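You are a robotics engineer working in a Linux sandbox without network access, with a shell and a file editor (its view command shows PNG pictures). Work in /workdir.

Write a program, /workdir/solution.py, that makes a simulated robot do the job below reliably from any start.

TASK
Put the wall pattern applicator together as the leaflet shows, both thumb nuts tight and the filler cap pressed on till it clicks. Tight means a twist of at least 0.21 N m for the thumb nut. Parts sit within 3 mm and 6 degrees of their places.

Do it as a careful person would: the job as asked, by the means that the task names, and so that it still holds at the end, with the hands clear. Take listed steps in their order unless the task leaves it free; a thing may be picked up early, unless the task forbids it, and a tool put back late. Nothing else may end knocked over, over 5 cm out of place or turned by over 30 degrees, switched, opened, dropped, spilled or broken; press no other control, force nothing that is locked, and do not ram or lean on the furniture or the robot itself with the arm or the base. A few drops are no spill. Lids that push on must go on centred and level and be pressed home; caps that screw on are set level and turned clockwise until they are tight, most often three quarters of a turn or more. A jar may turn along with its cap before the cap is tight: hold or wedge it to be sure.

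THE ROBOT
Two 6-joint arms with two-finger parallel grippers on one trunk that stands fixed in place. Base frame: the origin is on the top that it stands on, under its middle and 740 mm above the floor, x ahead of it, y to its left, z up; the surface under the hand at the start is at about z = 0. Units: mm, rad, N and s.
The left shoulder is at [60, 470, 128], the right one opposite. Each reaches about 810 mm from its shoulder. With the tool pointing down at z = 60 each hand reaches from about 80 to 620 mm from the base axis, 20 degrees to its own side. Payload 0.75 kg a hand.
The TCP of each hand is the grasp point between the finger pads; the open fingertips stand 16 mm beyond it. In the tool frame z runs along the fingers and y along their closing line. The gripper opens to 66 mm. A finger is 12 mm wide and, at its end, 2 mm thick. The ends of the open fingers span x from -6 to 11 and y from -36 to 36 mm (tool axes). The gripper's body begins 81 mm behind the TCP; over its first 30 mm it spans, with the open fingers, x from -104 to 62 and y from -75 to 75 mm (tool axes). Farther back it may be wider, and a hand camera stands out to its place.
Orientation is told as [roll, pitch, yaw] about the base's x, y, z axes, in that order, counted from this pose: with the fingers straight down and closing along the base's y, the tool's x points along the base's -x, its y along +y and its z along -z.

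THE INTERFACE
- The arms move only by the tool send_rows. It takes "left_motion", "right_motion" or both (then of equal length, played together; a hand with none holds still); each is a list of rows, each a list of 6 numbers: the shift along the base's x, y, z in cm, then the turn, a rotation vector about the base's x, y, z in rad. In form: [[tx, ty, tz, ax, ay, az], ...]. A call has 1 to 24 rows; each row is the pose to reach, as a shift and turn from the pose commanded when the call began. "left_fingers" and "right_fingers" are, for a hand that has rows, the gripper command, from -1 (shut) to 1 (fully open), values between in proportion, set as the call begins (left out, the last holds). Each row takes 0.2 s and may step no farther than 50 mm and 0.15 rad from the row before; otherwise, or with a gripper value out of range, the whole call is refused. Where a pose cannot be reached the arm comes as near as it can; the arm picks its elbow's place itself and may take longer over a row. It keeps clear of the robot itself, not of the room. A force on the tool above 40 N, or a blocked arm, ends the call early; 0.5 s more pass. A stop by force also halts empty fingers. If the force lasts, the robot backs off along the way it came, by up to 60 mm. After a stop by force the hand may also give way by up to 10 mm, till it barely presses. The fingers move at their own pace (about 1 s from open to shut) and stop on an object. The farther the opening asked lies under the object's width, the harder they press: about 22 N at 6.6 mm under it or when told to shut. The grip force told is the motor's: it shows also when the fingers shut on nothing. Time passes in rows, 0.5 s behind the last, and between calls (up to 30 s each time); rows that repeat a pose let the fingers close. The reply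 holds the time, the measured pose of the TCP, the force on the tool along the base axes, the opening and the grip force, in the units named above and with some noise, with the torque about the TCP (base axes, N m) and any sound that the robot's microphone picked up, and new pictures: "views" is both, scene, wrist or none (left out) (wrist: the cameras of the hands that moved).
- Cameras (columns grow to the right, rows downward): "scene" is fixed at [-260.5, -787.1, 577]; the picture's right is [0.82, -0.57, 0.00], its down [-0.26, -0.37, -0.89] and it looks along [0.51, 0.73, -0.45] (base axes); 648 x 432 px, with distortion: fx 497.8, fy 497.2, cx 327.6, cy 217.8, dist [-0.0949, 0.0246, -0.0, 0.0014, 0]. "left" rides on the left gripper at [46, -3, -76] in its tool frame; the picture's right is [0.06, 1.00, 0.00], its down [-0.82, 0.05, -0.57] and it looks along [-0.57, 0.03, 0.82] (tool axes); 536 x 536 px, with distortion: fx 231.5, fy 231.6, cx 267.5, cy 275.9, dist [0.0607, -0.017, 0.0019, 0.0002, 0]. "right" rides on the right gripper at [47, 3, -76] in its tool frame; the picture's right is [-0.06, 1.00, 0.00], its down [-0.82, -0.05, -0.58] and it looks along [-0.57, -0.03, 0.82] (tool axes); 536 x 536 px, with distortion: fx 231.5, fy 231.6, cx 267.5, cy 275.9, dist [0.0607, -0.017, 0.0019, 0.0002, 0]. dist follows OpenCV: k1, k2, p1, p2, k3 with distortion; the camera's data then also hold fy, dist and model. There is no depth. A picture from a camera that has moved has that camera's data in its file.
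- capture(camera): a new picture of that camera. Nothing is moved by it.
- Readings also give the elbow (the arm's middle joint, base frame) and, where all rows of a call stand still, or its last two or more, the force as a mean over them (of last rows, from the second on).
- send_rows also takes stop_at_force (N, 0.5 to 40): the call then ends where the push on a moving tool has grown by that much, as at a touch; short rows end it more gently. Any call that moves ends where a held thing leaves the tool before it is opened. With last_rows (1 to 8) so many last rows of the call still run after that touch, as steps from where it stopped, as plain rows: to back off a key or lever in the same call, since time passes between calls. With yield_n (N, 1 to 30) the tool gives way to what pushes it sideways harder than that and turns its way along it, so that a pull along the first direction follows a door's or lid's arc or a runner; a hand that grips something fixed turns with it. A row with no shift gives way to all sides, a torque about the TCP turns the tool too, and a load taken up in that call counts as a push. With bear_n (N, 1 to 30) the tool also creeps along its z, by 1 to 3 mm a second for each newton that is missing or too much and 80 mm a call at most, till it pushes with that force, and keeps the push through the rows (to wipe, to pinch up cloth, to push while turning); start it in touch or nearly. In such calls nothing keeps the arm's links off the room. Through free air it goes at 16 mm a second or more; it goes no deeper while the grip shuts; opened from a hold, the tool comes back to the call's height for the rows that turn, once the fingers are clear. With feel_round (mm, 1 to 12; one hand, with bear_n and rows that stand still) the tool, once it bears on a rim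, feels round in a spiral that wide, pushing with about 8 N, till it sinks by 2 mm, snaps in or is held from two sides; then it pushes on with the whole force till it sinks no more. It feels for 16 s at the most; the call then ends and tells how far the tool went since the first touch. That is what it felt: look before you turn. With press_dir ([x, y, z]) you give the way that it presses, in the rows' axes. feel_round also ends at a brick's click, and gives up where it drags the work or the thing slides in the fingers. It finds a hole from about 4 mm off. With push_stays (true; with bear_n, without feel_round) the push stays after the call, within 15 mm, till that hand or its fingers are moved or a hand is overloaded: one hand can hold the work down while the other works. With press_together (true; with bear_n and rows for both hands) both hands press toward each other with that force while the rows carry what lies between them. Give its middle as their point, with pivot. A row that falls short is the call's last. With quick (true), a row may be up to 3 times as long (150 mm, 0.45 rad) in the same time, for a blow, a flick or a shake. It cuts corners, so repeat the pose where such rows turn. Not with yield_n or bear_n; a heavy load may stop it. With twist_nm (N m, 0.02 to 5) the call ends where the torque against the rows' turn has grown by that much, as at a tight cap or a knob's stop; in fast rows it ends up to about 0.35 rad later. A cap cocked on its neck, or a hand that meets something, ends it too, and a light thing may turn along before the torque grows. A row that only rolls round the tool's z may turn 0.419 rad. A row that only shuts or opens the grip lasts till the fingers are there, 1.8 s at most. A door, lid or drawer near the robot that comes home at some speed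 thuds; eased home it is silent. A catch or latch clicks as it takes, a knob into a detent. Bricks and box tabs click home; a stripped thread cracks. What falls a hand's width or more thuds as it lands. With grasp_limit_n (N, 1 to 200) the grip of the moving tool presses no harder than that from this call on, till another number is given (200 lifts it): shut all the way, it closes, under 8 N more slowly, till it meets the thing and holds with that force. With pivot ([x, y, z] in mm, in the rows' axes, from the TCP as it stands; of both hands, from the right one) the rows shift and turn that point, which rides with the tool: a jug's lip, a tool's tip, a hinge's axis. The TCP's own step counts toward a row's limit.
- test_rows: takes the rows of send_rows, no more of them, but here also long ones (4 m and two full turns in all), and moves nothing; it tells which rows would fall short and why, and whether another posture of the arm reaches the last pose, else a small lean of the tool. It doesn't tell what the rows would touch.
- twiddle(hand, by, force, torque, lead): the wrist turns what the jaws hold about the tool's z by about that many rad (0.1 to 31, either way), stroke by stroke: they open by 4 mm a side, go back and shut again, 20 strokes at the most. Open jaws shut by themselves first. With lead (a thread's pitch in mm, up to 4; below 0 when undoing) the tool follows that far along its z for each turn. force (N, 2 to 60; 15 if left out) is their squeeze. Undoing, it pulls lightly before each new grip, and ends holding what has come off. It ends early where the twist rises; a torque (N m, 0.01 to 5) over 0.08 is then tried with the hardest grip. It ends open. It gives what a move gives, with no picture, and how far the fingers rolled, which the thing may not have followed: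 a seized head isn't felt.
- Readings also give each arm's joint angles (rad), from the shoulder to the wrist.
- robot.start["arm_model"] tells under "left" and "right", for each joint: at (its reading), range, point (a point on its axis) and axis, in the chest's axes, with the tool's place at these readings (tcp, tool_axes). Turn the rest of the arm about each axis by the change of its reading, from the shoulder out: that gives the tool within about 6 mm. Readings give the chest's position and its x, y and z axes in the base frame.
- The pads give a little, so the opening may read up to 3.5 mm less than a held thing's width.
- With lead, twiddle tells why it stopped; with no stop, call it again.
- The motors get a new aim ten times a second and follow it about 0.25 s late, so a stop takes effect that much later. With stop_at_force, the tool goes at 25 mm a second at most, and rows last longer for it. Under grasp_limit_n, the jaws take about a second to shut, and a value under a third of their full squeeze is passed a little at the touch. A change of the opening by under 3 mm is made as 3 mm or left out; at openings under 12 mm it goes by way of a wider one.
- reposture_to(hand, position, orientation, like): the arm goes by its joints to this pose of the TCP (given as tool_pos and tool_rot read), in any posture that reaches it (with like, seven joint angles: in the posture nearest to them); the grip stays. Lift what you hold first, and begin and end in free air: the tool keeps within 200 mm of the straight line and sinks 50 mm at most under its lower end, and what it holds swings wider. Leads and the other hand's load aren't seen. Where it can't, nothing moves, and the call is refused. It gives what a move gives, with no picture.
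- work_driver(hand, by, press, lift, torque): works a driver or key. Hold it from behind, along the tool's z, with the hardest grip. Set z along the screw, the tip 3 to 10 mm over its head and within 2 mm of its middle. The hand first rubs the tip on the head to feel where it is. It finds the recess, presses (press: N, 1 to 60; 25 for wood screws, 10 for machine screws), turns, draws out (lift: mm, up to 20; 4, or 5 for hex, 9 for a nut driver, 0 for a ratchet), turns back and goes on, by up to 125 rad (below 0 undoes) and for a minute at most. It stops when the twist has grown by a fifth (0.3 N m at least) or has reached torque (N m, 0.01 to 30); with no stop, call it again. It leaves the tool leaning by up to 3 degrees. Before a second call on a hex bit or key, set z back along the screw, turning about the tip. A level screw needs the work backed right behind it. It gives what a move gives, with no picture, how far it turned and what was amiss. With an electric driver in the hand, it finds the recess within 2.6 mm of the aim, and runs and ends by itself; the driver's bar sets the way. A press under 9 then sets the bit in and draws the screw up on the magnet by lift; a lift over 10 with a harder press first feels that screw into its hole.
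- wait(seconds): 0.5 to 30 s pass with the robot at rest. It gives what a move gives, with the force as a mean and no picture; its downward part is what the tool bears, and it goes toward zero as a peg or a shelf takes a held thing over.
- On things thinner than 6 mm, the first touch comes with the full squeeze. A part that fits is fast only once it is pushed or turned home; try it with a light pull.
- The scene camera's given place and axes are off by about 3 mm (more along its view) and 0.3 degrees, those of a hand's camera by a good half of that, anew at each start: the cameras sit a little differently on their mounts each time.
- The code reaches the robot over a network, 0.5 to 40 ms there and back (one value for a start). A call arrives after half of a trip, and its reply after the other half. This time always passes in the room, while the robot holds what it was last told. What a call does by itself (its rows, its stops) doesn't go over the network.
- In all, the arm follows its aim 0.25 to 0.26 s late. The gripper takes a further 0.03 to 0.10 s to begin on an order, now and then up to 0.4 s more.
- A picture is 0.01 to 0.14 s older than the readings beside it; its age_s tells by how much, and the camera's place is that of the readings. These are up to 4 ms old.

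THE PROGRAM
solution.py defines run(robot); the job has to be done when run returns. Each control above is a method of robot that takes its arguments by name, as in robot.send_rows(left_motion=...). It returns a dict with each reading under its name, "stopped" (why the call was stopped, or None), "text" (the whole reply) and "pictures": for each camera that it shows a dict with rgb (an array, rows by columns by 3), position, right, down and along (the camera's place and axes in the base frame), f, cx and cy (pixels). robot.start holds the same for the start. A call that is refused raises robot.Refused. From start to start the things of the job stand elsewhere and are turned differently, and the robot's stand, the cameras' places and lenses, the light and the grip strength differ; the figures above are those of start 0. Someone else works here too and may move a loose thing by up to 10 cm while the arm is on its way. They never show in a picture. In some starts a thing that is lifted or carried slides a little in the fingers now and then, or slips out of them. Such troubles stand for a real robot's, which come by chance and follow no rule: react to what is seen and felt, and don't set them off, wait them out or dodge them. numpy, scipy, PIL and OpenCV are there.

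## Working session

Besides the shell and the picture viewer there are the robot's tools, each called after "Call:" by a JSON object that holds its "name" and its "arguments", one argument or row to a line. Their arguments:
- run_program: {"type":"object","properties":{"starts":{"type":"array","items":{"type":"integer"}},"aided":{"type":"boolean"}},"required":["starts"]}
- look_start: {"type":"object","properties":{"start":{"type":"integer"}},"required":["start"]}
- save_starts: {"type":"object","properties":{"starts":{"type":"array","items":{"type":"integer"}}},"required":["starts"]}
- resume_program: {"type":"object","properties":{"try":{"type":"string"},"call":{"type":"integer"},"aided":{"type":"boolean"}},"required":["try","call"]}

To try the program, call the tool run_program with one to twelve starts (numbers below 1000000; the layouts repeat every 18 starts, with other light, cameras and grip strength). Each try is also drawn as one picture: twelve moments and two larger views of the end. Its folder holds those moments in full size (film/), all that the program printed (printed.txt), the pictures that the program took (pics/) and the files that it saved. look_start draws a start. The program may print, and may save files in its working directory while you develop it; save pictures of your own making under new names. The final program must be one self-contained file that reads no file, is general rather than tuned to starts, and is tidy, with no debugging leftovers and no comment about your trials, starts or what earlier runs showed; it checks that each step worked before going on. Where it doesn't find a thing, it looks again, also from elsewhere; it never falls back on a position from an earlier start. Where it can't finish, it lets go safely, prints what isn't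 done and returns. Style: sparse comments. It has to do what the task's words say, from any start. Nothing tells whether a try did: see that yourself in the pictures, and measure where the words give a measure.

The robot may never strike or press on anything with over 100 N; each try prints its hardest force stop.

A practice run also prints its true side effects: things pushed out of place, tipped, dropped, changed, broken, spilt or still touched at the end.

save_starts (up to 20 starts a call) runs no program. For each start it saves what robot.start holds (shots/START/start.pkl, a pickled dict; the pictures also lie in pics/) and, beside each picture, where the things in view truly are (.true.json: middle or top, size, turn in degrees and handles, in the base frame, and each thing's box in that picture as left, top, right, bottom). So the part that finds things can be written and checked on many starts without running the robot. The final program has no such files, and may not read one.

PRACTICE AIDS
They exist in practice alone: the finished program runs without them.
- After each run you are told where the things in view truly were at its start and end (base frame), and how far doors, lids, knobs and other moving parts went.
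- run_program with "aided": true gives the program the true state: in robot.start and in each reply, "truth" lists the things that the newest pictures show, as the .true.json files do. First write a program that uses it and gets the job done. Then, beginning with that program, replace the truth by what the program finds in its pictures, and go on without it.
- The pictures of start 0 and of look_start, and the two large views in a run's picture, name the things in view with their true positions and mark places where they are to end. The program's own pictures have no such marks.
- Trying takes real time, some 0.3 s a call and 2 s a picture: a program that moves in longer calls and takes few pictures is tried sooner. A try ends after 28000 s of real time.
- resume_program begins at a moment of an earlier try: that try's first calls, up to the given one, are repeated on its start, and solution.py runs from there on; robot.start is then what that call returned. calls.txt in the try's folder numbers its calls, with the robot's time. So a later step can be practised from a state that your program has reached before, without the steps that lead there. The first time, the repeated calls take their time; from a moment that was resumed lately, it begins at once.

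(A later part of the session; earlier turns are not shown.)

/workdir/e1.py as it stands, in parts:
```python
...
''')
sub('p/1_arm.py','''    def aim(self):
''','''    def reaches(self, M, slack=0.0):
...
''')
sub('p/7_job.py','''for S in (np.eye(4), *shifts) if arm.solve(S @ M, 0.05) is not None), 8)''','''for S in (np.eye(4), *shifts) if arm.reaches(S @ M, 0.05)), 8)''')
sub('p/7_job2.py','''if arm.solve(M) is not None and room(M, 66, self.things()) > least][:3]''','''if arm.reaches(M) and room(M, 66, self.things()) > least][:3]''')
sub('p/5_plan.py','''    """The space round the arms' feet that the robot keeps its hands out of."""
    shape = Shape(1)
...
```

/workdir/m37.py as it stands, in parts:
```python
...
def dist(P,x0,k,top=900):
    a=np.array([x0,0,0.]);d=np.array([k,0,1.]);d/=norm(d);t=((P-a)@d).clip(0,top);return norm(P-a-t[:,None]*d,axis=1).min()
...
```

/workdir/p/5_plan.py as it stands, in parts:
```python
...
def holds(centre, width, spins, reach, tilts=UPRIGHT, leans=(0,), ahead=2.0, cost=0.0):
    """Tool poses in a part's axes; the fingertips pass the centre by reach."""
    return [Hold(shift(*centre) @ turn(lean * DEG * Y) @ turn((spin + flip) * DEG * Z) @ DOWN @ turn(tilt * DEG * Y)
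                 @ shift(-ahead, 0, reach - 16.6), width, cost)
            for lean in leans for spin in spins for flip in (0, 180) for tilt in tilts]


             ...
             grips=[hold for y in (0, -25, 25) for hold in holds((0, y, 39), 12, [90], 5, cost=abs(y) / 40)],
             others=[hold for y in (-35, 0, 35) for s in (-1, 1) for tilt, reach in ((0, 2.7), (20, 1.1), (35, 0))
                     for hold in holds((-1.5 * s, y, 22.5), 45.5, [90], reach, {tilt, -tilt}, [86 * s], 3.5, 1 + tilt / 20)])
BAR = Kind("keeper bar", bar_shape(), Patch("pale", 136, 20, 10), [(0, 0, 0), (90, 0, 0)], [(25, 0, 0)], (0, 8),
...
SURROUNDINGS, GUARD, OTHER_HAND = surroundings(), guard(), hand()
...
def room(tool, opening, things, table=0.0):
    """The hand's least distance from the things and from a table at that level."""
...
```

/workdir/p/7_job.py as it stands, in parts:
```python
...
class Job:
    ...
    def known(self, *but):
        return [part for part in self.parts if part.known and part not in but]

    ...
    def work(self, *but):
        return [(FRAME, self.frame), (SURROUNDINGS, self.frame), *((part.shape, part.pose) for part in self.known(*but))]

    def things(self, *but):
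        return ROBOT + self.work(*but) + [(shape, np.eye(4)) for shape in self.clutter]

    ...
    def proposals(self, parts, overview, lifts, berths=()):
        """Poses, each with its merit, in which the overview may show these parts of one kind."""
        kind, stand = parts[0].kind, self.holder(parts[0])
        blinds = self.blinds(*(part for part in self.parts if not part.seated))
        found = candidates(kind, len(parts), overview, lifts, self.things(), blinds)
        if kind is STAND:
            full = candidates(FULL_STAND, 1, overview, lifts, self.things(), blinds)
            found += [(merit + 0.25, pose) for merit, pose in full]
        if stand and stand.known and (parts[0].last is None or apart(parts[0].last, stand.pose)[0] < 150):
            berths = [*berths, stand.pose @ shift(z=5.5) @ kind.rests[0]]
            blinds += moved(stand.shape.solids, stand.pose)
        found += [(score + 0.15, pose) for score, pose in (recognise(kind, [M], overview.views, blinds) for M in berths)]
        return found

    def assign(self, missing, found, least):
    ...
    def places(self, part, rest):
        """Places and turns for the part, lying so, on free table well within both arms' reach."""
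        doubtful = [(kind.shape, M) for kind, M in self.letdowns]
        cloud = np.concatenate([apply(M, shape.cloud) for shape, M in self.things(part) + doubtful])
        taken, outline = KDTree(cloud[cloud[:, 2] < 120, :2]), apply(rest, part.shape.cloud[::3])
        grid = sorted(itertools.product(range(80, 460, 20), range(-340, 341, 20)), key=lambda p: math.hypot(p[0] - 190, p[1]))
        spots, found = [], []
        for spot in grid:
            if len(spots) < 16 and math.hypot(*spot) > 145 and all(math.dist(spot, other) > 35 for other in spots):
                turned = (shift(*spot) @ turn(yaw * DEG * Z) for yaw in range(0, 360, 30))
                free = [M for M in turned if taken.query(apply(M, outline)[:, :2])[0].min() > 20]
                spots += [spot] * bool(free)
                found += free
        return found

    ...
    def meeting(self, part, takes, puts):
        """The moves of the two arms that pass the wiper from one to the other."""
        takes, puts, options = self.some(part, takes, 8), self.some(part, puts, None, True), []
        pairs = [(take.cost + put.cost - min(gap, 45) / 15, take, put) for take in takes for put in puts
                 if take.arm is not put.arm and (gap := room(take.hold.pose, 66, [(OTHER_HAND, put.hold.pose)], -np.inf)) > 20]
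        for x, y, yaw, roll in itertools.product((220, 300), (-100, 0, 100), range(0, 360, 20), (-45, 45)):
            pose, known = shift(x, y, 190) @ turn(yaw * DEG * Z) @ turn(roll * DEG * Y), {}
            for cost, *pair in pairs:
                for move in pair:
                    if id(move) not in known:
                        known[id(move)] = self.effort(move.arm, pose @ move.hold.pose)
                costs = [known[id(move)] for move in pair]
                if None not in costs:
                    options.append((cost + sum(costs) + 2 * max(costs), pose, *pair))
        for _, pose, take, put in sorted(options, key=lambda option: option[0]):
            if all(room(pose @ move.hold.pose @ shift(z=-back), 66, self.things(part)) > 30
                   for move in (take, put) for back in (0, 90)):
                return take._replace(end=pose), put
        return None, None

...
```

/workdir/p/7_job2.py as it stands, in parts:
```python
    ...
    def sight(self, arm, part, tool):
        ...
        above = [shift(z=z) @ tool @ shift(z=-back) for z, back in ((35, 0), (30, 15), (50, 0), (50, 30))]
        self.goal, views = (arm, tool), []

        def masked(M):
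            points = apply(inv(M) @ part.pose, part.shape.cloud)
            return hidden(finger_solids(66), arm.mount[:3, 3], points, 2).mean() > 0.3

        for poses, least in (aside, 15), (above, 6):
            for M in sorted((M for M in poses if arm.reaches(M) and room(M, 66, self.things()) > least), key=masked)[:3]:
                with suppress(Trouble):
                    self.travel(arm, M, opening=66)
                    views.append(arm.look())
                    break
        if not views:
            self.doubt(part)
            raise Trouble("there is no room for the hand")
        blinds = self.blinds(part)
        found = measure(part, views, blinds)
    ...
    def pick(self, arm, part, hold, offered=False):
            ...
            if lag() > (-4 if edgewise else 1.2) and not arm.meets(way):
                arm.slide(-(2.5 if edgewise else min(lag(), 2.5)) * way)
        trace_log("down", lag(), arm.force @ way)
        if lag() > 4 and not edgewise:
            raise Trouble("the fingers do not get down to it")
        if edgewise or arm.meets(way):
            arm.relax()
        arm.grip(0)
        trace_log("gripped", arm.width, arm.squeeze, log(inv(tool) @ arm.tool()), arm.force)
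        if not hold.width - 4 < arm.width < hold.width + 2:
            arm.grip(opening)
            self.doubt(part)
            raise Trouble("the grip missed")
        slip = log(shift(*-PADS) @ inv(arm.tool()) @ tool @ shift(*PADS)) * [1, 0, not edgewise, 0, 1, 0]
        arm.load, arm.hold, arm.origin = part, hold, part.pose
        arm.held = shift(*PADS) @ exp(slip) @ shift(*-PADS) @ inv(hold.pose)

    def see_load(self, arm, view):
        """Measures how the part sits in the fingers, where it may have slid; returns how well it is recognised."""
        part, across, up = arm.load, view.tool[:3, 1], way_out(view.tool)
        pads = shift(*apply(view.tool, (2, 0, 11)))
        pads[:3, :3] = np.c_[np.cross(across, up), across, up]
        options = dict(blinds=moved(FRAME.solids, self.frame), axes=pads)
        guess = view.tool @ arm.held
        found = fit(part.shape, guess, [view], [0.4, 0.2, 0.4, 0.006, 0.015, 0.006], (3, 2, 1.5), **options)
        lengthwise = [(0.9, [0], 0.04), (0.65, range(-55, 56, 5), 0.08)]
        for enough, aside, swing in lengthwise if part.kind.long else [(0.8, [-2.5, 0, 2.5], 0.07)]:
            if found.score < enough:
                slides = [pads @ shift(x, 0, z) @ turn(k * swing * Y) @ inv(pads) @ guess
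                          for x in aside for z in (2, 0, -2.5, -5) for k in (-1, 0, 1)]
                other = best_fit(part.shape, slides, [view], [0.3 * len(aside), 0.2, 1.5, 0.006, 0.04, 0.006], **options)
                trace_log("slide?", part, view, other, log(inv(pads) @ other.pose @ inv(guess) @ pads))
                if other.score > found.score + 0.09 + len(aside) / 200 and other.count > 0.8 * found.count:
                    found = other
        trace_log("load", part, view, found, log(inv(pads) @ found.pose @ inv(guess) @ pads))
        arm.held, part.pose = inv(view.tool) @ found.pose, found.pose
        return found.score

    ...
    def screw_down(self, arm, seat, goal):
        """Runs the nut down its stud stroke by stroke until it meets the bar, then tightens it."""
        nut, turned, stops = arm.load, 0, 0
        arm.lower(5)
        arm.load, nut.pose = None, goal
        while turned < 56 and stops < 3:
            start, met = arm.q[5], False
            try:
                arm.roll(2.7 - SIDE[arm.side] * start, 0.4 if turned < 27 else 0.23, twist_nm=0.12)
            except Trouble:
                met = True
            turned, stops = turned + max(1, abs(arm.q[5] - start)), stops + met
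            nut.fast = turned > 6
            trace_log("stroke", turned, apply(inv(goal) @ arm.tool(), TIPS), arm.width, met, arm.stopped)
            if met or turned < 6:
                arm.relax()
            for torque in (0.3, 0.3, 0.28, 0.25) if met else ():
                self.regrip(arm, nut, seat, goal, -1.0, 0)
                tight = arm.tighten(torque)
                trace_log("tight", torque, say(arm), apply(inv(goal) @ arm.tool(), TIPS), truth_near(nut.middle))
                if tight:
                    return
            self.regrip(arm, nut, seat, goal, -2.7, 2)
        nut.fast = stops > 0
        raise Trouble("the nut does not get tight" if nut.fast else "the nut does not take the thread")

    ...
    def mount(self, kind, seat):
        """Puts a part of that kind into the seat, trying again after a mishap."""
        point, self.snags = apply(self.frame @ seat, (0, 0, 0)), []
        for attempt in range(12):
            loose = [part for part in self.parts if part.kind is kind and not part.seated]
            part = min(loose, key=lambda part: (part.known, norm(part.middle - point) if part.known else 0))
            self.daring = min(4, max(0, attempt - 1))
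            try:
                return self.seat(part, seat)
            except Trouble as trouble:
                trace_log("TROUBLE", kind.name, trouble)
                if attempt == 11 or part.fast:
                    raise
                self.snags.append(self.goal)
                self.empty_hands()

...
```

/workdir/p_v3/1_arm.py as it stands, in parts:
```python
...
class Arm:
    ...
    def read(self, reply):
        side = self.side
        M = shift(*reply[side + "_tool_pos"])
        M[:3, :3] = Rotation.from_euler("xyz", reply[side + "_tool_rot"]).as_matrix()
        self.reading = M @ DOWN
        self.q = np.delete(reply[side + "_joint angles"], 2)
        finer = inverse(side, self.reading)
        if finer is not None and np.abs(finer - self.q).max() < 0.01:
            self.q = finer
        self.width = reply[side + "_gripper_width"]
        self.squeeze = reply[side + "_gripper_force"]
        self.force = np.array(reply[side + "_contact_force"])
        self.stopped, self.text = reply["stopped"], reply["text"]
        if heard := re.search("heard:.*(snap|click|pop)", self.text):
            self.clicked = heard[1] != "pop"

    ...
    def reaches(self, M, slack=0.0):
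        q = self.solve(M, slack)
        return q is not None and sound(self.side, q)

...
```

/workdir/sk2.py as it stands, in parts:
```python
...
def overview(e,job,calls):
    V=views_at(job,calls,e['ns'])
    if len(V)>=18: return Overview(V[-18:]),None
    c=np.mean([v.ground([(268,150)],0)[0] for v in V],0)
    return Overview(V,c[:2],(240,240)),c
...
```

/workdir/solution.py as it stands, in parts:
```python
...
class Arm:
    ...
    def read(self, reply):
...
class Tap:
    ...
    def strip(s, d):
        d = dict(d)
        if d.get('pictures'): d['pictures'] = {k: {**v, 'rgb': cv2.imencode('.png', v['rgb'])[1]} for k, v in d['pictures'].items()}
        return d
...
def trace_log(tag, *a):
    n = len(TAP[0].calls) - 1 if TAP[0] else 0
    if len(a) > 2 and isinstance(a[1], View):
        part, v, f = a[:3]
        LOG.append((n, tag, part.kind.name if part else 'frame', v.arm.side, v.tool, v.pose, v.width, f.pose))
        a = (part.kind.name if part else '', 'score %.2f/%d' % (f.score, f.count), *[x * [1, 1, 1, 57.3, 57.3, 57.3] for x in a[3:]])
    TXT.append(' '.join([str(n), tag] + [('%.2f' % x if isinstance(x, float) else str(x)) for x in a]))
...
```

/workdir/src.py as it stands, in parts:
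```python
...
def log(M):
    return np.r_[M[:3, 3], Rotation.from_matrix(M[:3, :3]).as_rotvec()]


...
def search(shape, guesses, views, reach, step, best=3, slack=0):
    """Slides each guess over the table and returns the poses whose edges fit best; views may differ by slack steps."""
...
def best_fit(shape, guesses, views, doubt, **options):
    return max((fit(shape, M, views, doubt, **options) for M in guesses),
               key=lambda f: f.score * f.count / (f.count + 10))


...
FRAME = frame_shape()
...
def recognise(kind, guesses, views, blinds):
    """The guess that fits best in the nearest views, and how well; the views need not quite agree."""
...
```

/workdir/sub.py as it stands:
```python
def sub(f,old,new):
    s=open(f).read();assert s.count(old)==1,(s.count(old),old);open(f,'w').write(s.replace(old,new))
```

Call:
{"name": "run_program", "arguments": {
  "starts": [273,240,289,295,296,297,301,304],
  "aided": true
}}

```text
start 273: the program ran to its end; ended at 425 s after 234 calls; force stops 0; side effects: none; picture: runs/035_start273/film.png
truly, at the start (base frame, mm): bearing block middle [357.0, -97.0, 13.0], turned 49.0 degrees; bearing block middle [136.0, -375.0, 13.0], turned -124.0 degrees; bearing block middle [361.0, -305.0, 13.0], turned 160.0 degrees; bearing block middle [23.0, -191.0, 13.0], turned 79.0 degrees; bearing block middle [151.0, -208.0, 13.0], turned -150.0 degrees; bearing block middle [329.0, -153.0, 13.0], turned 160.0 degrees; pattern roller middle [300.0, 375.0, 40.0], turned -90.0 degrees; sponge roller middle [390.0, 375.0, 40.0], turned -90.0 degrees; scoop roller middle [210.0, 375.0, 40.0], turned -90.0 degrees; keeper bar middle [253.0, -294.0, 13.0], turned -86.0 degrees; keeper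 bar middle [262.0, -142.0, 5.0], turned -154.0 degrees; paint wiper middle [519.0, -100.0, 5.0], turned -86.0 degrees; thumb nut middle [341.0, -209.0, 8.0], turned 22.0 degrees; thumb nut middle [29.0, -107.0, 8.0], turned -104.0 degrees; filler cap middle [100.0, -321.0, 8.0], turned -66.0 degrees; applicator frame middle [337.0, 80.0, 48.0], turned -90.0 degrees
truly, at the end (base frame, mm): bearing block middle [357.0, -97.0, 13.0], turned 49.0 degrees; bearing block middle [136.0, -375.0, 13.0], turned -124.0 degrees; bearing block middle [361.0, -305.0, 13.0], turned 160.0 degrees; bearing block middle [23.0, -191.0, 13.0], turned 79.0 degrees; bearing block middle [151.0, -208.0, 13.0], turned -150.0 degrees; bearing block middle [329.0, -153.0, 13.0], turned 160.0 degrees; pattern roller middle [300.0, 375.0, 40.0], turned -90.0 degrees; sponge roller middle [390.0, 375.0, 40.0], turned -90.0 degrees; scoop roller middle [210.0, 375.0, 40.0], turned -90.0 degrees; keeper bar middle [253.0, -294.0, 13.0], turned -86.0 degrees; keeper bar middle [262.0, -142.0, 5.0], turned -154.0 degrees; paint wiper middle [352.0, 81.0, 63.0], turned -90.0 degrees; thumb nut middle [341.0, -209.0, 8.0], turned 22.0 degrees; thumb nut middle [29.0, -107.0, 8.0], turned -104.0 degrees; filler cap middle [100.0, -321.0, 8.0], turned -66.0 degrees; applicator frame middle [337.0, 81.0, 48.0], turned -90.0 degrees

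start 240: the program ran to its end; ended at 452 s after 258 calls; force stops 0; side effects: none; picture: runs/035_start240/film.png
truly, at the start (base frame, mm): bearing block middle [184.0, -252.0, 13.0], turned 96.0 degrees; bearing block middle [231.0, -229.0, 13.0], turned 175.0 degrees; bearing block middle [143.0, -278.0, 13.0], turned 14.0 degrees; bearing block middle [323.0, -238.0, 13.0], turned -48.0 degrees; bearing block middle [223.0, -271.0, 13.0], turned 42.0 degrees; bearing block middle [475.0, -139.0, 13.0], turned 113.0 degrees; pattern roller middle [300.0, 325.0, 40.0], turned -90.0 degrees; sponge roller middle [390.0, 325.0, 40.0], turned -90.0 degrees; scoop roller middle [210.0, 325.0, 40.0], turned -90.0 degrees; keeper bar middle [94.0, 124.0, 5.0], turned 133.0 degrees; keeper bar middle [72.0, -205.0, 5.0], turned 72.0 degrees; paint wiper middle [578.0, -166.0, 5.0], turned 103.0 degrees; thumb nut middle [332.0, -172.0, 8.0], turned -57.0 degrees; thumb nut middle [365.0, -440.0, 8.0], turned 163.0 degrees; filler cap middle [111.0, -9.0, 8.0], turned 16.0 degrees; applicator frame middle [337.0, 30.0, 48.0], turned -90.0 degrees
truly, at the end (base frame, mm): bearing block middle [184.0, -252.0, 13.0], turned 96.0 degrees; bearing block middle [231.0, -229.0, 13.0], turned 175.0 degrees; bearing block middle [143.0, -278.0, 13.0], turned 14.0 degrees; bearing block middle [323.0, -238.0, 13.0], turned -48.0 degrees; bearing block middle [223.0, -271.0, 13.0], turned 42.0 degrees; pattern roller middle [300.0, 325.0, 40.0], turned -90.0 degrees; sponge roller middle [390.0, 325.0, 40.0], turned -90.0 degrees; scoop roller middle [210.0, 325.0, 40.0], turned -90.0 degrees; keeper bar middle [94.0, 124.0, 5.0], turned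 133.0 degrees; keeper bar middle [72.0, -205.0, 5.0], turned 72.0 degrees; paint wiper middle [351.0, 31.0, 63.0], turned 90.0 degrees; thumb nut middle [332.0, -172.0, 8.0], turned -57.0 degrees; thumb nut middle [365.0, -440.0, 8.0], turned 163.0 degrees; filler cap middle [111.0, -9.0, 8.0], turned 16.0 degrees; applicator frame middle [337.0, 31.0, 48.0], turned -90.0 degrees; concealed hinge middle [233.0, -543.0, 26.0], turned -90.0 degrees

start 289: the program ran to its end; ended at 421 s after 243 calls; force stops 0; side effects: none; picture: runs/035_start289/film.png
truly, at the start (base frame, mm): bearing block middle [313.0, -227.0, 13.0], turned -23.0 degrees; bearing block middle [357.0, -192.0, 13.0], turned -46.0 degrees; bearing block middle [397.0, -317.0, 13.0], turned 131.0 degrees; bearing block middle [161.0, -12.0, 13.0], turned -98.0 degrees; bearing block middle [196.0, -125.0, 13.0], turned -136.0 degrees; bearing block middle [414.0, -453.0, 13.0], turned -17.0 degrees; pattern roller middle [350.0, 325.0, 40.0], turned -90.0 degrees; sponge roller middle [440.0, 325.0, 40.0], turned -90.0 degrees; scoop roller middle [260.0, 325.0, 40.0], turned -90.0 degrees; keeper bar middle [136.0, -228.0, 5.0], turned 97.0 degrees; keeper bar middle [205.0, -402.0, 5.0], turned -110.0 degrees; paint wiper middle [563.0, -280.0, 5.0], turned -135.0 degrees; thumb nut middle [181.0, -322.0, 8.0], turned -124.0 degrees; thumb nut middle [519.0, -135.0, 8.0], turned 17.0 degrees; filler cap middle [151.0, -76.0, 8.0], turned -43.0 degrees; applicator frame middle [387.0, 30.0, 48.0], turned -90.0 degrees
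truly, at the end (base frame, mm): bearing block middle [313.0, -227.0, 13.0], turned -23.0 degrees; bearing block middle [357.0, -192.0, 13.0], turned -46.0 degrees; bearing block middle [397.0, -317.0, 13.0], turned 131.0 degrees; bearing block middle [161.0, -12.0, 13.0], turned -98.0 degrees; bearing block middle [196.0, -125.0, 13.0], turned -136.0 degrees; bearing block middle [414.0, -453.0, 13.0], turned -17.0 degrees; pattern roller middle [350.0, 325.0, 40.0], turned -90.0 degrees; sponge roller middle [440.0, 325.0, 40.0], turned -90.0 degrees; scoop roller middle [260.0, 325.0, 40.0], turned -90.0 degrees; keeper bar middle [136.0, -228.0, 5.0], turned 97.0 degrees; keeper bar middle [205.0, -402.0, 5.0], turned -110.0 degrees; paint wiper middle [402.0, 30.0, 63.0], turned -90.0 degrees; thumb nut middle [181.0, -322.0, 8.0], turned -124.0 degrees; thumb nut middle [519.0, -135.0, 8.0], turned 17.0 degrees; filler cap middle [151.0, -76.0, 8.0], turned -43.0 degrees; applicator frame middle [387.0, 30.0, 48.0], turned -90.0 degrees

start 295: the program ran to its end; ended at 414 s after 243 calls; force stops 0; side effects: none; picture: runs/035_start295/film.png
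truly, at the start (base frame, mm): bearing block middle [253.0, -86.0, 13.0], turned 177.0 degrees; bearing block middle [115.0, 42.0, 13.0], turned -134.0 degrees; bearing block middle [132.0, 176.0, 13.0], turned 97.0 degrees; bearing block middle [459.0, -34.0, 13.0], turned -96.0 degrees; bearing block middle [115.0, -5.0, 13.0], turned -57.0 degrees; bearing block middle [57.0, 150.0, 13.0], turned -20.0 degrees; pattern roller middle [301.0, 425.0, 40.0], turned -90.0 degrees; sponge roller middle [391.0, 425.0, 40.0], turned -90.0 degrees; scoop roller middle [211.0, 425.0, 40.0], turned -90.0 degrees; keeper bar middle [80.0, -85.0, 5.0], turned -103.0 degrees; keeper bar middle [105.0, -215.0, 5.0], turned 173.0 degrees; paint wiper middle [360.0, -207.0, 5.0], turned -88.0 degrees; thumb nut middle [608.0, -14.0, 8.0], turned 52.0 degrees; thumb nut middle [262.0, -234.0, 8.0], turned 12.0 degrees; filler cap middle [235.0, -145.0, 8.0], turned -99.0 degrees; applicator frame middle [337.0, 130.0, 48.0], turned -90.0 degrees
truly, at the end (base frame, mm): bearing block middle [253.0, -86.0, 13.0], turned 177.0 degrees; bearing block middle [115.0, 42.0, 13.0], turned -134.0 degrees; bearing block middle [459.0, -34.0, 13.0], turned -96.0 degrees; bearing block middle [115.0, -5.0, 13.0], turned -57.0 degrees; bearing block middle [57.0, 150.0, 13.0], turned -20.0 degrees; pattern roller middle [301.0, 425.0, 40.0], turned -90.0 degrees; sponge roller middle [391.0, 425.0, 40.0], turned -90.0 degrees; scoop roller middle [211.0, 425.0, 40.0], turned -90.0 degrees; keeper bar middle [80.0, -85.0, 5.0], turned -103.0 degrees; keeper bar middle [105.0, -215.0, 5.0], turned 173.0 degrees; paint wiper middle [351.0, 130.0, 63.0], turned -90.0 degrees; thumb nut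 middle [608.0, -14.0, 8.0], turned 52.0 degrees; thumb nut middle [262.0, -234.0, 8.0], turned 12.0 degrees; filler cap middle [235.0, -145.0, 8.0], turned -99.0 degrees; applicator frame middle [337.0, 130.0, 48.0], turned -90.0 degrees; concealed hinge middle [232.0, -537.0, 26.0], turned -90.0 degrees

start 296: the program ran to its end; ended at 400 s after 232 calls; force stops 0; side effects: none; picture: runs/035_start296/film.png
truly, at the start (base frame, mm): bearing block middle [397.0, -333.0, 13.0], turned 156.0 degrees; bearing block middle [357.0, -106.0, 13.0], turned -115.0 degrees; bearing block middle [290.0, -168.0, 13.0], turned 59.0 degrees; bearing block middle [65.0, -243.0, 13.0], turned 143.0 degrees; bearing block middle [294.0, -350.0, 13.0], turned 91.0 degrees; bearing block middle [336.0, -384.0, 13.0], turned -109.0 degrees; pattern roller middle [351.0, 375.0, 40.0], turned -90.0 degrees; sponge roller middle [441.0, 375.0, 40.0], turned -90.0 degrees; scoop roller middle [261.0, 375.0, 40.0], turned -90.0 degrees; keeper bar middle [121.0, -90.0, 5.0], turned -79.0 degrees; keeper bar middle [325.0, -254.0, 11.0], turned 72.0 degrees; paint wiper middle [561.0, -281.0, 5.0], turned -111.0 degrees; thumb nut middle [384.0, -173.0, 8.0], turned 37.0 degrees; thumb nut middle [142.0, -160.0, 8.0], turned -98.0 degrees; filler cap middle [202.0, -212.0, 8.0], turned -52.0 degrees; applicator frame middle [387.0, 80.0, 48.0], turned -90.0 degrees
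truly, at the end (base frame, mm): bearing block middle [397.0, -333.0, 13.0], turned 156.0 degrees; bearing block middle [357.0, -106.0, 13.0], turned -115.0 degrees; bearing block middle [290.0, -168.0, 13.0], turned 59.0 degrees; bearing block middle [65.0, -243.0, 13.0], turned 143.0 degrees; bearing block middle [294.0, -350.0, 13.0], turned 91.0 degrees; bearing block middle [336.0, -384.0, 13.0], turned -109.0 degrees; pattern roller middle [351.0, 375.0, 40.0], turned -90.0 degrees; sponge roller middle [441.0, 375.0, 40.0], turned -90.0 degrees; scoop roller middle [261.0, 375.0, 40.0], turned -90.0 degrees; keeper bar middle [121.0, -90.0, 5.0], turned -79.0 degrees; keeper bar middle [325.0, -254.0, 11.0], turned 72.0 degrees; paint wiper middle [402.0, 79.0, 63.0], turned -90.0 degrees; thumb nut middle [384.0, -173.0, 8.0], turned 37.0 degrees; thumb nut middle [142.0, -160.0, 8.0], turned -98.0 degrees; filler cap middle [202.0, -212.0, 8.0], turned -52.0 degrees; applicator frame middle [387.0, 80.0, 48.0], turned -90.0 degrees

start 297: the program ran to its end; ended at 432 s after 250 calls; force stops 0; side effects: none; picture: runs/035_start297/film.png
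truly, at the start (base frame, mm): bearing block middle [83.0, -38.0, 13.0], turned -145.0 degrees; bearing block middle [329.0, -415.0, 13.0], turned 113.0 degrees; bearing block middle [4.0, -313.0, 13.0], turned -132.0 degrees; bearing block middle [202.0, -244.0, 13.0], turned 3.0 degrees; bearing block middle [130.0, -44.0, 13.0], turned 37.0 degrees; bearing block middle [104.0, -86.0, 13.0], turned -11.0 degrees; pattern roller middle [301.0, 225.0, 40.0], turned -90.0 degrees; sponge roller middle [390.0, 225.0, 40.0], turned -90.0 degrees; scoop roller middle [210.0, 225.0, 40.0], turned -90.0 degrees; keeper bar middle [60.0, -261.0, 5.0], turned 77.0 degrees; keeper bar middle [350.0, -511.0, 5.0], turned -6.0 degrees; paint wiper middle [478.0, -314.0, 5.0], turned 98.0 degrees; thumb nut middle [331.0, -259.0, 8.0], turned -84.0 degrees; thumb nut middle [252.0, -409.0, 8.0], turned -74.0 degrees; filler cap middle [279.0, -288.0, 8.0], turned 69.0 degrees; applicator frame middle [337.0, -70.0, 48.0], turned -90.0 degrees
truly, at the end (base frame, mm): bearing block middle [83.0, -38.0, 13.0], turned -145.0 degrees; bearing block middle [329.0, -415.0, 13.0], turned 113.0 degrees; bearing block middle [4.0, -313.0, 13.0], turned -132.0 degrees; bearing block middle [202.0, -244.0, 13.0], turned 3.0 degrees; bearing block middle [130.0, -44.0, 13.0], turned 37.0 degrees; bearing block middle [104.0, -86.0, 13.0], turned -11.0 degrees; pattern roller middle [301.0, 225.0, 40.0], turned -90.0 degrees; sponge roller middle [390.0, 225.0, 40.0], turned -90.0 degrees; scoop roller middle [210.0, 225.0, 40.0], turned -90.0 degrees; keeper bar middle [60.0, -261.0, 5.0], turned 77.0 degrees; keeper bar middle [350.0, -511.0, 5.0], turned -6.0 degrees; paint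 wiper middle [350.0, -69.0, 63.0], turned 90.0 degrees; thumb nut middle [331.0, -259.0, 8.0], turned -84.0 degrees; thumb nut middle [252.0, -409.0, 8.0], turned -74.0 degrees; filler cap middle [279.0, -288.0, 8.0], turned 69.0 degrees; applicator frame middle [337.0, -69.0, 48.0], turned -90.0 degrees

start 301: the program ran to its end; ended at 426 s after 238 calls; force stops 0; side effects: none; picture: runs/035_start301/film.png
truly, at the start (base frame, mm): bearing block middle [173.0, 83.0, 13.0], turned 30.0 degrees; bearing block middle [121.0, 85.0, 13.0], turned 72.0 degrees; bearing block middle [522.0, -156.0, 13.0], turned 121.0 degrees; bearing block middle [277.0, -421.0, 13.0], turned -63.0 degrees; bearing block middle [352.0, -395.0, 13.0], turned 37.0 degrees; bearing block middle [170.0, -323.0, 13.0], turned 50.0 degrees; pattern roller middle [350.0, 375.0, 40.0], turned -90.0 degrees; sponge roller middle [440.0, 375.0, 40.0], turned -90.0 degrees; scoop roller middle [260.0, 375.0, 40.0], turned -90.0 degrees; keeper bar middle [183.0, -187.0, 5.0], turned -60.0 degrees; keeper bar middle [284.0, -316.0, 5.0], turned 175.0 degrees; paint wiper middle [399.0, -183.0, 5.0], turned 83.0 degrees; thumb nut middle [326.0, -199.0, 8.0], turned 179.0 degrees; thumb nut middle [609.0, -170.0, 8.0], turned -86.0 degrees; filler cap middle [444.0, -378.0, 8.0], turned 49.0 degrees; applicator frame middle [387.0, 80.0, 48.0], turned -90.0 degrees
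truly, at the end (base frame, mm): bearing block middle [173.0, 83.0, 13.0], turned 30.0 degrees; bearing block middle [121.0, 85.0, 13.0], turned 72.0 degrees; bearing block middle [522.0, -156.0, 13.0], turned 121.0 degrees; bearing block middle [277.0, -421.0, 13.0], turned -63.0 degrees; bearing block middle [352.0, -395.0, 13.0], turned 37.0 degrees; bearing block middle [170.0, -323.0, 13.0], turned 50.0 degrees; pattern roller middle [350.0, 375.0, 40.0], turned -90.0 degrees; sponge roller middle [440.0, 375.0, 40.0], turned -90.0 degrees; scoop roller middle [260.0, 375.0, 40.0], turned -90.0 degrees; keeper bar middle [183.0, -187.0, 5.0], turned -60.0 degrees; keeper bar middle [284.0, -316.0, 5.0], turned 175.0 degrees; paint wiper middle [402.0, 80.0, 63.0], turned 90.0 degrees; thumb nut middle [326.0, -199.0, 8.0], turned 179.0 degrees; thumb nut middle [609.0, -170.0, 8.0], turned -86.0 degrees; filler cap middle [444.0, -378.0, 8.0], turned 49.0 degrees; applicator frame middle [387.0, 80.0, 48.0], turned -90.0 degrees

start 304: the program ran to its end; ended at 392 s after 216 calls; force stops 0; side effects: none; picture: runs/035_start304/film.png
truly, at the start (base frame, mm): bearing block middle [299.0, 8.0, 13.0], turned 150.0 degrees; bearing block middle [168.0, 60.0, 13.0], turned -117.0 degrees; bearing block middle [157.0, 229.0, 13.0], turned 78.0 degrees; bearing block middle [413.0, 2.0, 13.0], turned -68.0 degrees; bearing block middle [593.0, -30.0, 13.0], turned -84.0 degrees; bearing block middle [29.0, -75.0, 13.0], turned 68.0 degrees; pattern roller middle [351.0, 475.0, 40.0], turned -90.0 degrees; sponge roller middle [441.0, 475.0, 40.0], turned -90.0 degrees; scoop roller middle [261.0, 475.0, 40.0], turned -90.0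 degrees; keeper bar middle [311.0, -165.0, 13.0], turned 94.0 degrees; keeper bar middle [308.0, -237.0, 13.0], turned -87.0 degrees; paint wiper middle [225.0, -301.0, 5.0], turned 180.0 degrees; thumb nut middle [363.0, -82.0, 8.0], turned 166.0 degrees; thumb nut middle [177.0, 6.0, 8.0], turned -46.0 degrees; filler cap middle [681.0, 34.0, 8.0], turned 28.0 degrees; applicator frame middle [387.0, 180.0, 48.0], turned -90.0 degrees
truly, at the end (base frame, mm): bearing block middle [299.0, 8.0, 13.0], turned 150.0 degrees; bearing block middle [168.0, 60.0, 13.0], turned -117.0 degrees; bearing block middle [157.0, 229.0, 13.0], turned 78.0 degrees; bearing block middle [413.0, 2.0, 13.0], turned -68.0 degrees; bearing block middle [593.0, -30.0, 13.0], turned -84.0 degrees; bearing block middle [29.0, -75.0, 13.0], turned 68.0 degrees; pattern roller middle [351.0, 475.0, 40.0], turned -90.0 degrees; sponge roller middle [441.0, 475.0, 40.0], turned -90.0 degrees; scoop roller middle [261.0, 475.0, 40.0], turned -90.0 degrees; keeper bar middle [311.0, -165.0, 13.0], turned 94.0 degrees; keeper bar middle [308.0, -237.0, 13.0], turned -87.0 degrees; paint wiper middle [401.0, 180.0, 63.0], turned 90.0 degrees; thumb nut middle [363.0, -82.0, 8.0], turned 166.0 degrees; thumb nut middle [177.0, 6.0, 8.0], turned -46.0 degrees; filler cap middle [681.0, 34.0, 8.0], turned 28.0 degrees; applicator frame middle [387.0, 180.0, 48.0], turned -90.0 degrees
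```

```bash
cd /workdir; python3 - <<'E'
import glob,re
for f in sorted(glob.glob('runs/035*/log.txt')):
    print(f[14:17]);o=''
    for l in open(f):
        w=l.split()
        if len(w)<2: continue
        if w[1]=='TEST': o+='\n  T'+w[2]
        if w[1]=='STEP' and len(w)>4: o+='\n  real'
        if w[1]=='down': o+=' dn %.0f/%.0fN'%(float(w[2]),float(w[3]))
        if w[1]=='gripped': o+=' w%.1f'%float(w[2])
        if w[1] in('load','offered','seen'):
            d=[float(x) for x in re.search(r'\[(.*)\]',l)[1].split()];o+=' %s %s (%.0f,%.0f,%.0f|%.0f,%.0f)'%(w[1][:3],w[4][:4],*d[:5])
        if w[1] in('TROUBLE','FAILED','CRASH','felt','rubbed'): o+=' '+' '.join(w[1:9 if w[1][0].isupper() else 2])
    print(o[1:])
E
```

```text
240
  T0 dn 4/8N w44.1 loa 0.73 (-0,0,-6|0,1)
  T20 dn 1/13N w43.8 loa 0.68 (0,0,-5|-0,-2)
  T35 dn 4/16N w43.8 loa 0.75 (0,0,-4|0,-0)
  T0 dn 3/20N w44.1 loa 0.78 (-0,0,-6|0,0)
  real dn 1/18N w43.8 loa 0.63 (0,0,-5|0,-2) off 0.82 (1,3,-2|-0,0) dn -3/2N w11.3 loa 0.85 (0,0,-2|-0,2) see 0.92 (-0,0,-2|0,1)
273
  T0 dn 5/13N w44.2 loa 0.76 (0,0,-4|-0,1)
  T20 dn 6/18N w44.0 loa 0.39 (0,-0,-0|0,-1)
  T35 dn 6/18N w44.0 loa 0.70 (-0,-1,0|-0,-0)
  T0 TROUBLE there is no room for the hand
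  real dn 6/18N w44.0 loa 0.48 (-0,0,-0|-0,-0) off 0.74 (-5,-4,-4|-0,-0) dn 0/2N w11.3 loa 0.66 (-0,0,2|0,-1) see 0.74 (-0,0,-4|-1,2)
289
  T0 dn 3/19N w44.2 loa 0.80 (-0,0,-3|0,-0)
  T20 dn 5/18N w43.8 loa 0.74 (0,0,-2|0,0)
  T35 dn 4/16N w43.8 loa 0.45 (0,0,0|0,-1)
  T0 dn 6/19N w44.2 loa 0.75 (-0,0,-5|0,0)
  real dn 6/19N w43.8 loa 0.77 (0,-0,-7|0,-1) off 0.84 (4,-2,-2|-1,-0) dn 0/1N w11.2 loa 0.60 (0,0,-0|0,-0) see 0.78 (-0,-0,-1|0,3)
295
  T0 dn -0/18N w44.3 loa 0.68 (0,0,-6|0,0)
  T20 dn -2/20N w43.9 loa 0.73 (0,0,-7|0,-1)
  T35 dn -1/18N w43.9 loa 0.82 (0,0,-7|-0,-1)
  T0 dn 7/21N w43.9 loa 0.88 (4,0,-6|0,-1)
  real dn 7/20N w43.9 loa 0.78 (-0,0,-6|-0,2) off 0.94 (4,4,-1|1,1) dn -1/1N w11.2 loa 0.88 (-0,0,-0|-0,0) see 0.93 (0,-0,-1|-0,1)
296
  T0 dn 7/21N w44.2 loa 0.83 (-0,0,-6|0,-0)
  T20 dn 6/20N w43.8 loa 0.65 (-0,0,-3|-0,0)
  T35 dn 6/19N w43.8 loa 0.67 (0,0,-3|0,-0)
  T0 dn 7/19N w44.2 loa 0.73 (-1,0,-6|0,-0)
  real dn 7/19N w43.8 loa 0.54 (1,-0,-3|-0,-1) off 0.58 (-4,0,-1|-0,2) dn 1/1N w11.5 loa 0.84 (0,0,-3|0,-2) see 0.72 (-0,0,-0|-0,-1)
297
  T0 dn 1/20N w44.1 loa 0.82 (2,0,-6|0,-1)
  T20 dn 2/19N w44.1 loa 0.80 (0,0,-5|-0,-2)
  T35 dn 3/19N w44.1 loa 0.75 (-0,0,-6|-0,-0)
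  T0 dn 3/20N w44.1 loa 0.70 (0,0,-5|-0,-1)
  real dn 3/20N w44.1 loa 0.78 (1,-1,-6|-0,-1) off 0.86 (3,-1,-2|0,0) dn 1/1N w11.3 loa 0.91 (-0,0,-0|0,0) see 0.88 (-0,-0,-0|0,4)
301
  T0 dn 3/20N w44.2 loa 0.67 (0,0,-5|-0,-2)
  T20 dn 3/21N w44.1 TROUBLE it slipped out of the fingers
  T35 dn 3/22N w44.1 loa 0.66 (0,0,-6|-0,-1)
  T0 dn 7/19N w44.1 loa 0.78 (-0,0,-6|0,-0)
  real dn 6/22N w44.0 loa 0.56 (-0,0,-4|0,-0) off 0.78 (3,-2,0|0,-0) dn 1/2N w11.3 loa 0.75 (-0,0,-0|0,0) see 0.67 (-1,-0,-1|1,-2) see 0.57 (1,0,-1|1,-4)
304
  T0 dn 6/19N w44.0 loa 0.85 (0,-0,-6|0,-1)
  T20 dn 7/19N w44.0 loa 0.86 (-0,-0,-7|0,1)
  T35 dn 8/23N w44.0 TROUBLE it slipped out of the fingers
  T0 dn 6/24N w44.0 loa 0.82 (0,-0,-6|0,-0)
  real dn 7/19N w44.0 loa 0.74 (-0,-0,-7|-0,1) off 0.95 (3,-4,-1|0,1) dn 1/2N w11.1 loa 0.68 (-1,0,0|-0,0) see 0.87 (0,0,-1|0,0)
```

```bash
cd /workdir && grep -l "crack" runs/0[23]*/log.txt; cat > final.py <<'E'
"""writes solution.py without the trace lines"""
import glob,ast,re,collections
s=''.join(open(f).read() for f in sorted(glob.glob('p/*.py')))
s=''.join(l for l in s.splitlines(True) if not l.lstrip().startswith('trace_log('))
assert 'trace_log' not in s and 'truth' not in s
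open('solution.py','w').write(s)
T=ast.parse(s);loads=collections.Counter()
for n in ast.walk(T):
    if isinstance(n,ast.Name) and isinstance(n.ctx,ast.Load): loads[n.id]+=1
    if isinstance(n,ast.Attribute) and isinstance(n.ctx,ast.Load): loads[n.attr]+=1
for n in ast.walk(T):
    names=[]
    if isinstance(n,(ast.FunctionDef,ast.ClassDef)): names=[n.name]
    if isinstance(n,ast.alias): names=[n.asname or n.name]
    if isinstance(n,ast.Name) and isinstance(n.ctx,ast.Store): names=[n.id]
    if isinstance(n,ast.Attribute) and isinstance(n.ctx,ast.Store): names=[n.attr]
    for x in names:
        if not loads[x] and x not in('_','__init__','run'): print('unused',x,n.lineno)
    if isinstance(n,ast.FunctionDef):
        used={m.id for m in ast.walk(n) if isinstance(m,ast.Name) and isinstance(m.ctx,ast.Load)}
        made={m.id for m in ast.walk(n) if isinstance(m,ast.Name) and isinstance(m.ctx,ast.Store)}|{a.arg for a in n.args.args}|{m.name for m in ast.walk(n) if isinstance(m,ast.ExceptHandler) and m.name}
        if made-used-{'_','self'}: print('local',n.name,made-used-{'_','self'})
for k,l in enumerate(s.splitlines(),1):
    if len(l)>120: print('long',k,len(l),l.strip()[:60])
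print(len(s.splitlines()),'lines')
E
python3 final.py
```

```text
local mount {'trouble'}
unused squeeze 183
long 981 125 for hold in holds((-1.5 * s, y, 22.5), 45.5, [90], reach, {t
long 1292 121 return [(FRAME, self.frame), (SURROUNDINGS, self.frame), *((
long 1367 121 found += [(score + 0.15, pose) for score, pose in (recognise
long 1538 126 grid = sorted(itertools.product(range(80, 460, 20), range(-3
long 1586 127 if take.arm is not put.arm and (gap := room(take.hold.pose, 
long 1640 121 for M in sorted((M for M in poses if arm.reaches(M) and room
long 1709 121 other = best_fit(part.shape, slides, [view], [0.3 * len(asid
2039 lines
```

```bash
cd /workdir && python3 - <<'E'
from sub import sub
sub('p/5_plan.py','''             others=[hold for y in (-35, 0, 35) for s in (-1, 1) for tilt, reach in ((0, 2.7), (20, 1.1), (35, 0))
                     for hold in holds((-1.5 * s, y, 22.5), 45.5, [90], reach, {tilt, -tilt}, [86 * s], 3.5, 1 + tilt / 20)])''',
'''             others=[hold for y in (-35, 0, 35) for s in (-1, 1) for a, reach in ((0, 2.7), (20, 1.1), (35, 0))
                     for hold in holds((-1.5 * s, y, 22.5), 45.5, [90], reach, {a, -a}, [86 * s], 3.5, 1 + a / 20)])''')
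f='p/7_job.py'
sub(f,'''        return [(FRAME, self.frame), (SURROUNDINGS, self.frame), *((part.shape, part.pose) for part in self.known(*but))]
''','''        parts = [(part.shape, part.pose) for part in self.known(*but)]
        return [(FRAME, self.frame), (SURROUNDINGS, self.frame), *parts]
''')
sub(f,'''        found += [(score + 0.15, pose) for score, pose in (recognise(kind, [M], overview.views, blinds) for M in berths)]
        return found
''','''        berthed = [recognise(kind, [M], overview.views, blinds) for M in berths]
        return found + [(score + 0.15, pose) for score, pose in berthed]
''')
sub(f,'''        grid = sorted(itertools.product(range(80, 460, 20), range(-340, 341, 20)), key=lambda p: math.hypot(p[0] - 190, p[1]))
        spots, found = [], []
        for spot in grid:
''','''        grid, spots, found = itertools.product(range(80, 460, 20), range(-340, 341, 20)), [], []
        for spot in sorted(grid, key=lambda spot: math.dist(spot, (190, 0))):
''')
sub(f,'''                 if take.arm is not put.arm and (gap := room(take.hold.pose, 66, [(OTHER_HAND, put.hold.pose)], -np.inf)) > 20]
''','''                 if take.arm is not put.arm
                 and (gap := room(take.hold.pose, 66, [(OTHER_HAND, put.hold.pose)], -np.inf)) > 20]
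''')
f='p/7_job2.py'
sub(f,'''            for M in sorted((M for M in poses if arm.reaches(M) and room(M, 66, self.things()) > least), key=masked)[:3]:
''','''            poses = [M for M in poses if arm.reaches(M) and room(M, 66, self.things()) > least]
            for M in sorted(poses, key=masked)[:3]:
''')
sub(f,'''                other = best_fit(part.shape, slides, [view], [0.3 * len(aside), 0.2, 1.5, 0.006, 0.04, 0.006], **options)
''','''                doubt = [0.3 * len(aside), 0.2, 1.5, 0.006, 0.04, 0.006]
                other = best_fit(part.shape, slides, [view], doubt, **options)
''')
sub(f,'''            except Trouble as trouble:
                trace_log("TROUBLE", kind.name, trouble)
''','''            except Trouble:
                trace_log("TROUBLE", kind.name, __import__("sys").exception())
''')
sub(f,'arm.width, arm.squeeze, log(','arm.width, 0.0, log(')
sub('p/1_arm.py','''        self.squeeze = reply[side + "_gripper_force"]
''','')
E
python3 final.py && python3 build.py dev0.py dev1.py && python3 mock.py 103 2>&1 | tail -3 | cut -c1-200
```

```text
2041 lines
103 sim 910s cpu 24s 0:LL 1:LL 2:rrLL 3:RR 4:RR 5:RR 6:LL 7:LL 8:LL 9:rr 10:rrLL 11:RR 12:rrLL 13:rrRR 14:RR {}
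```

```bash
cd /workdir && python3 final.py && cp solution.py final_v1.py
```

```text
2041 lines
```

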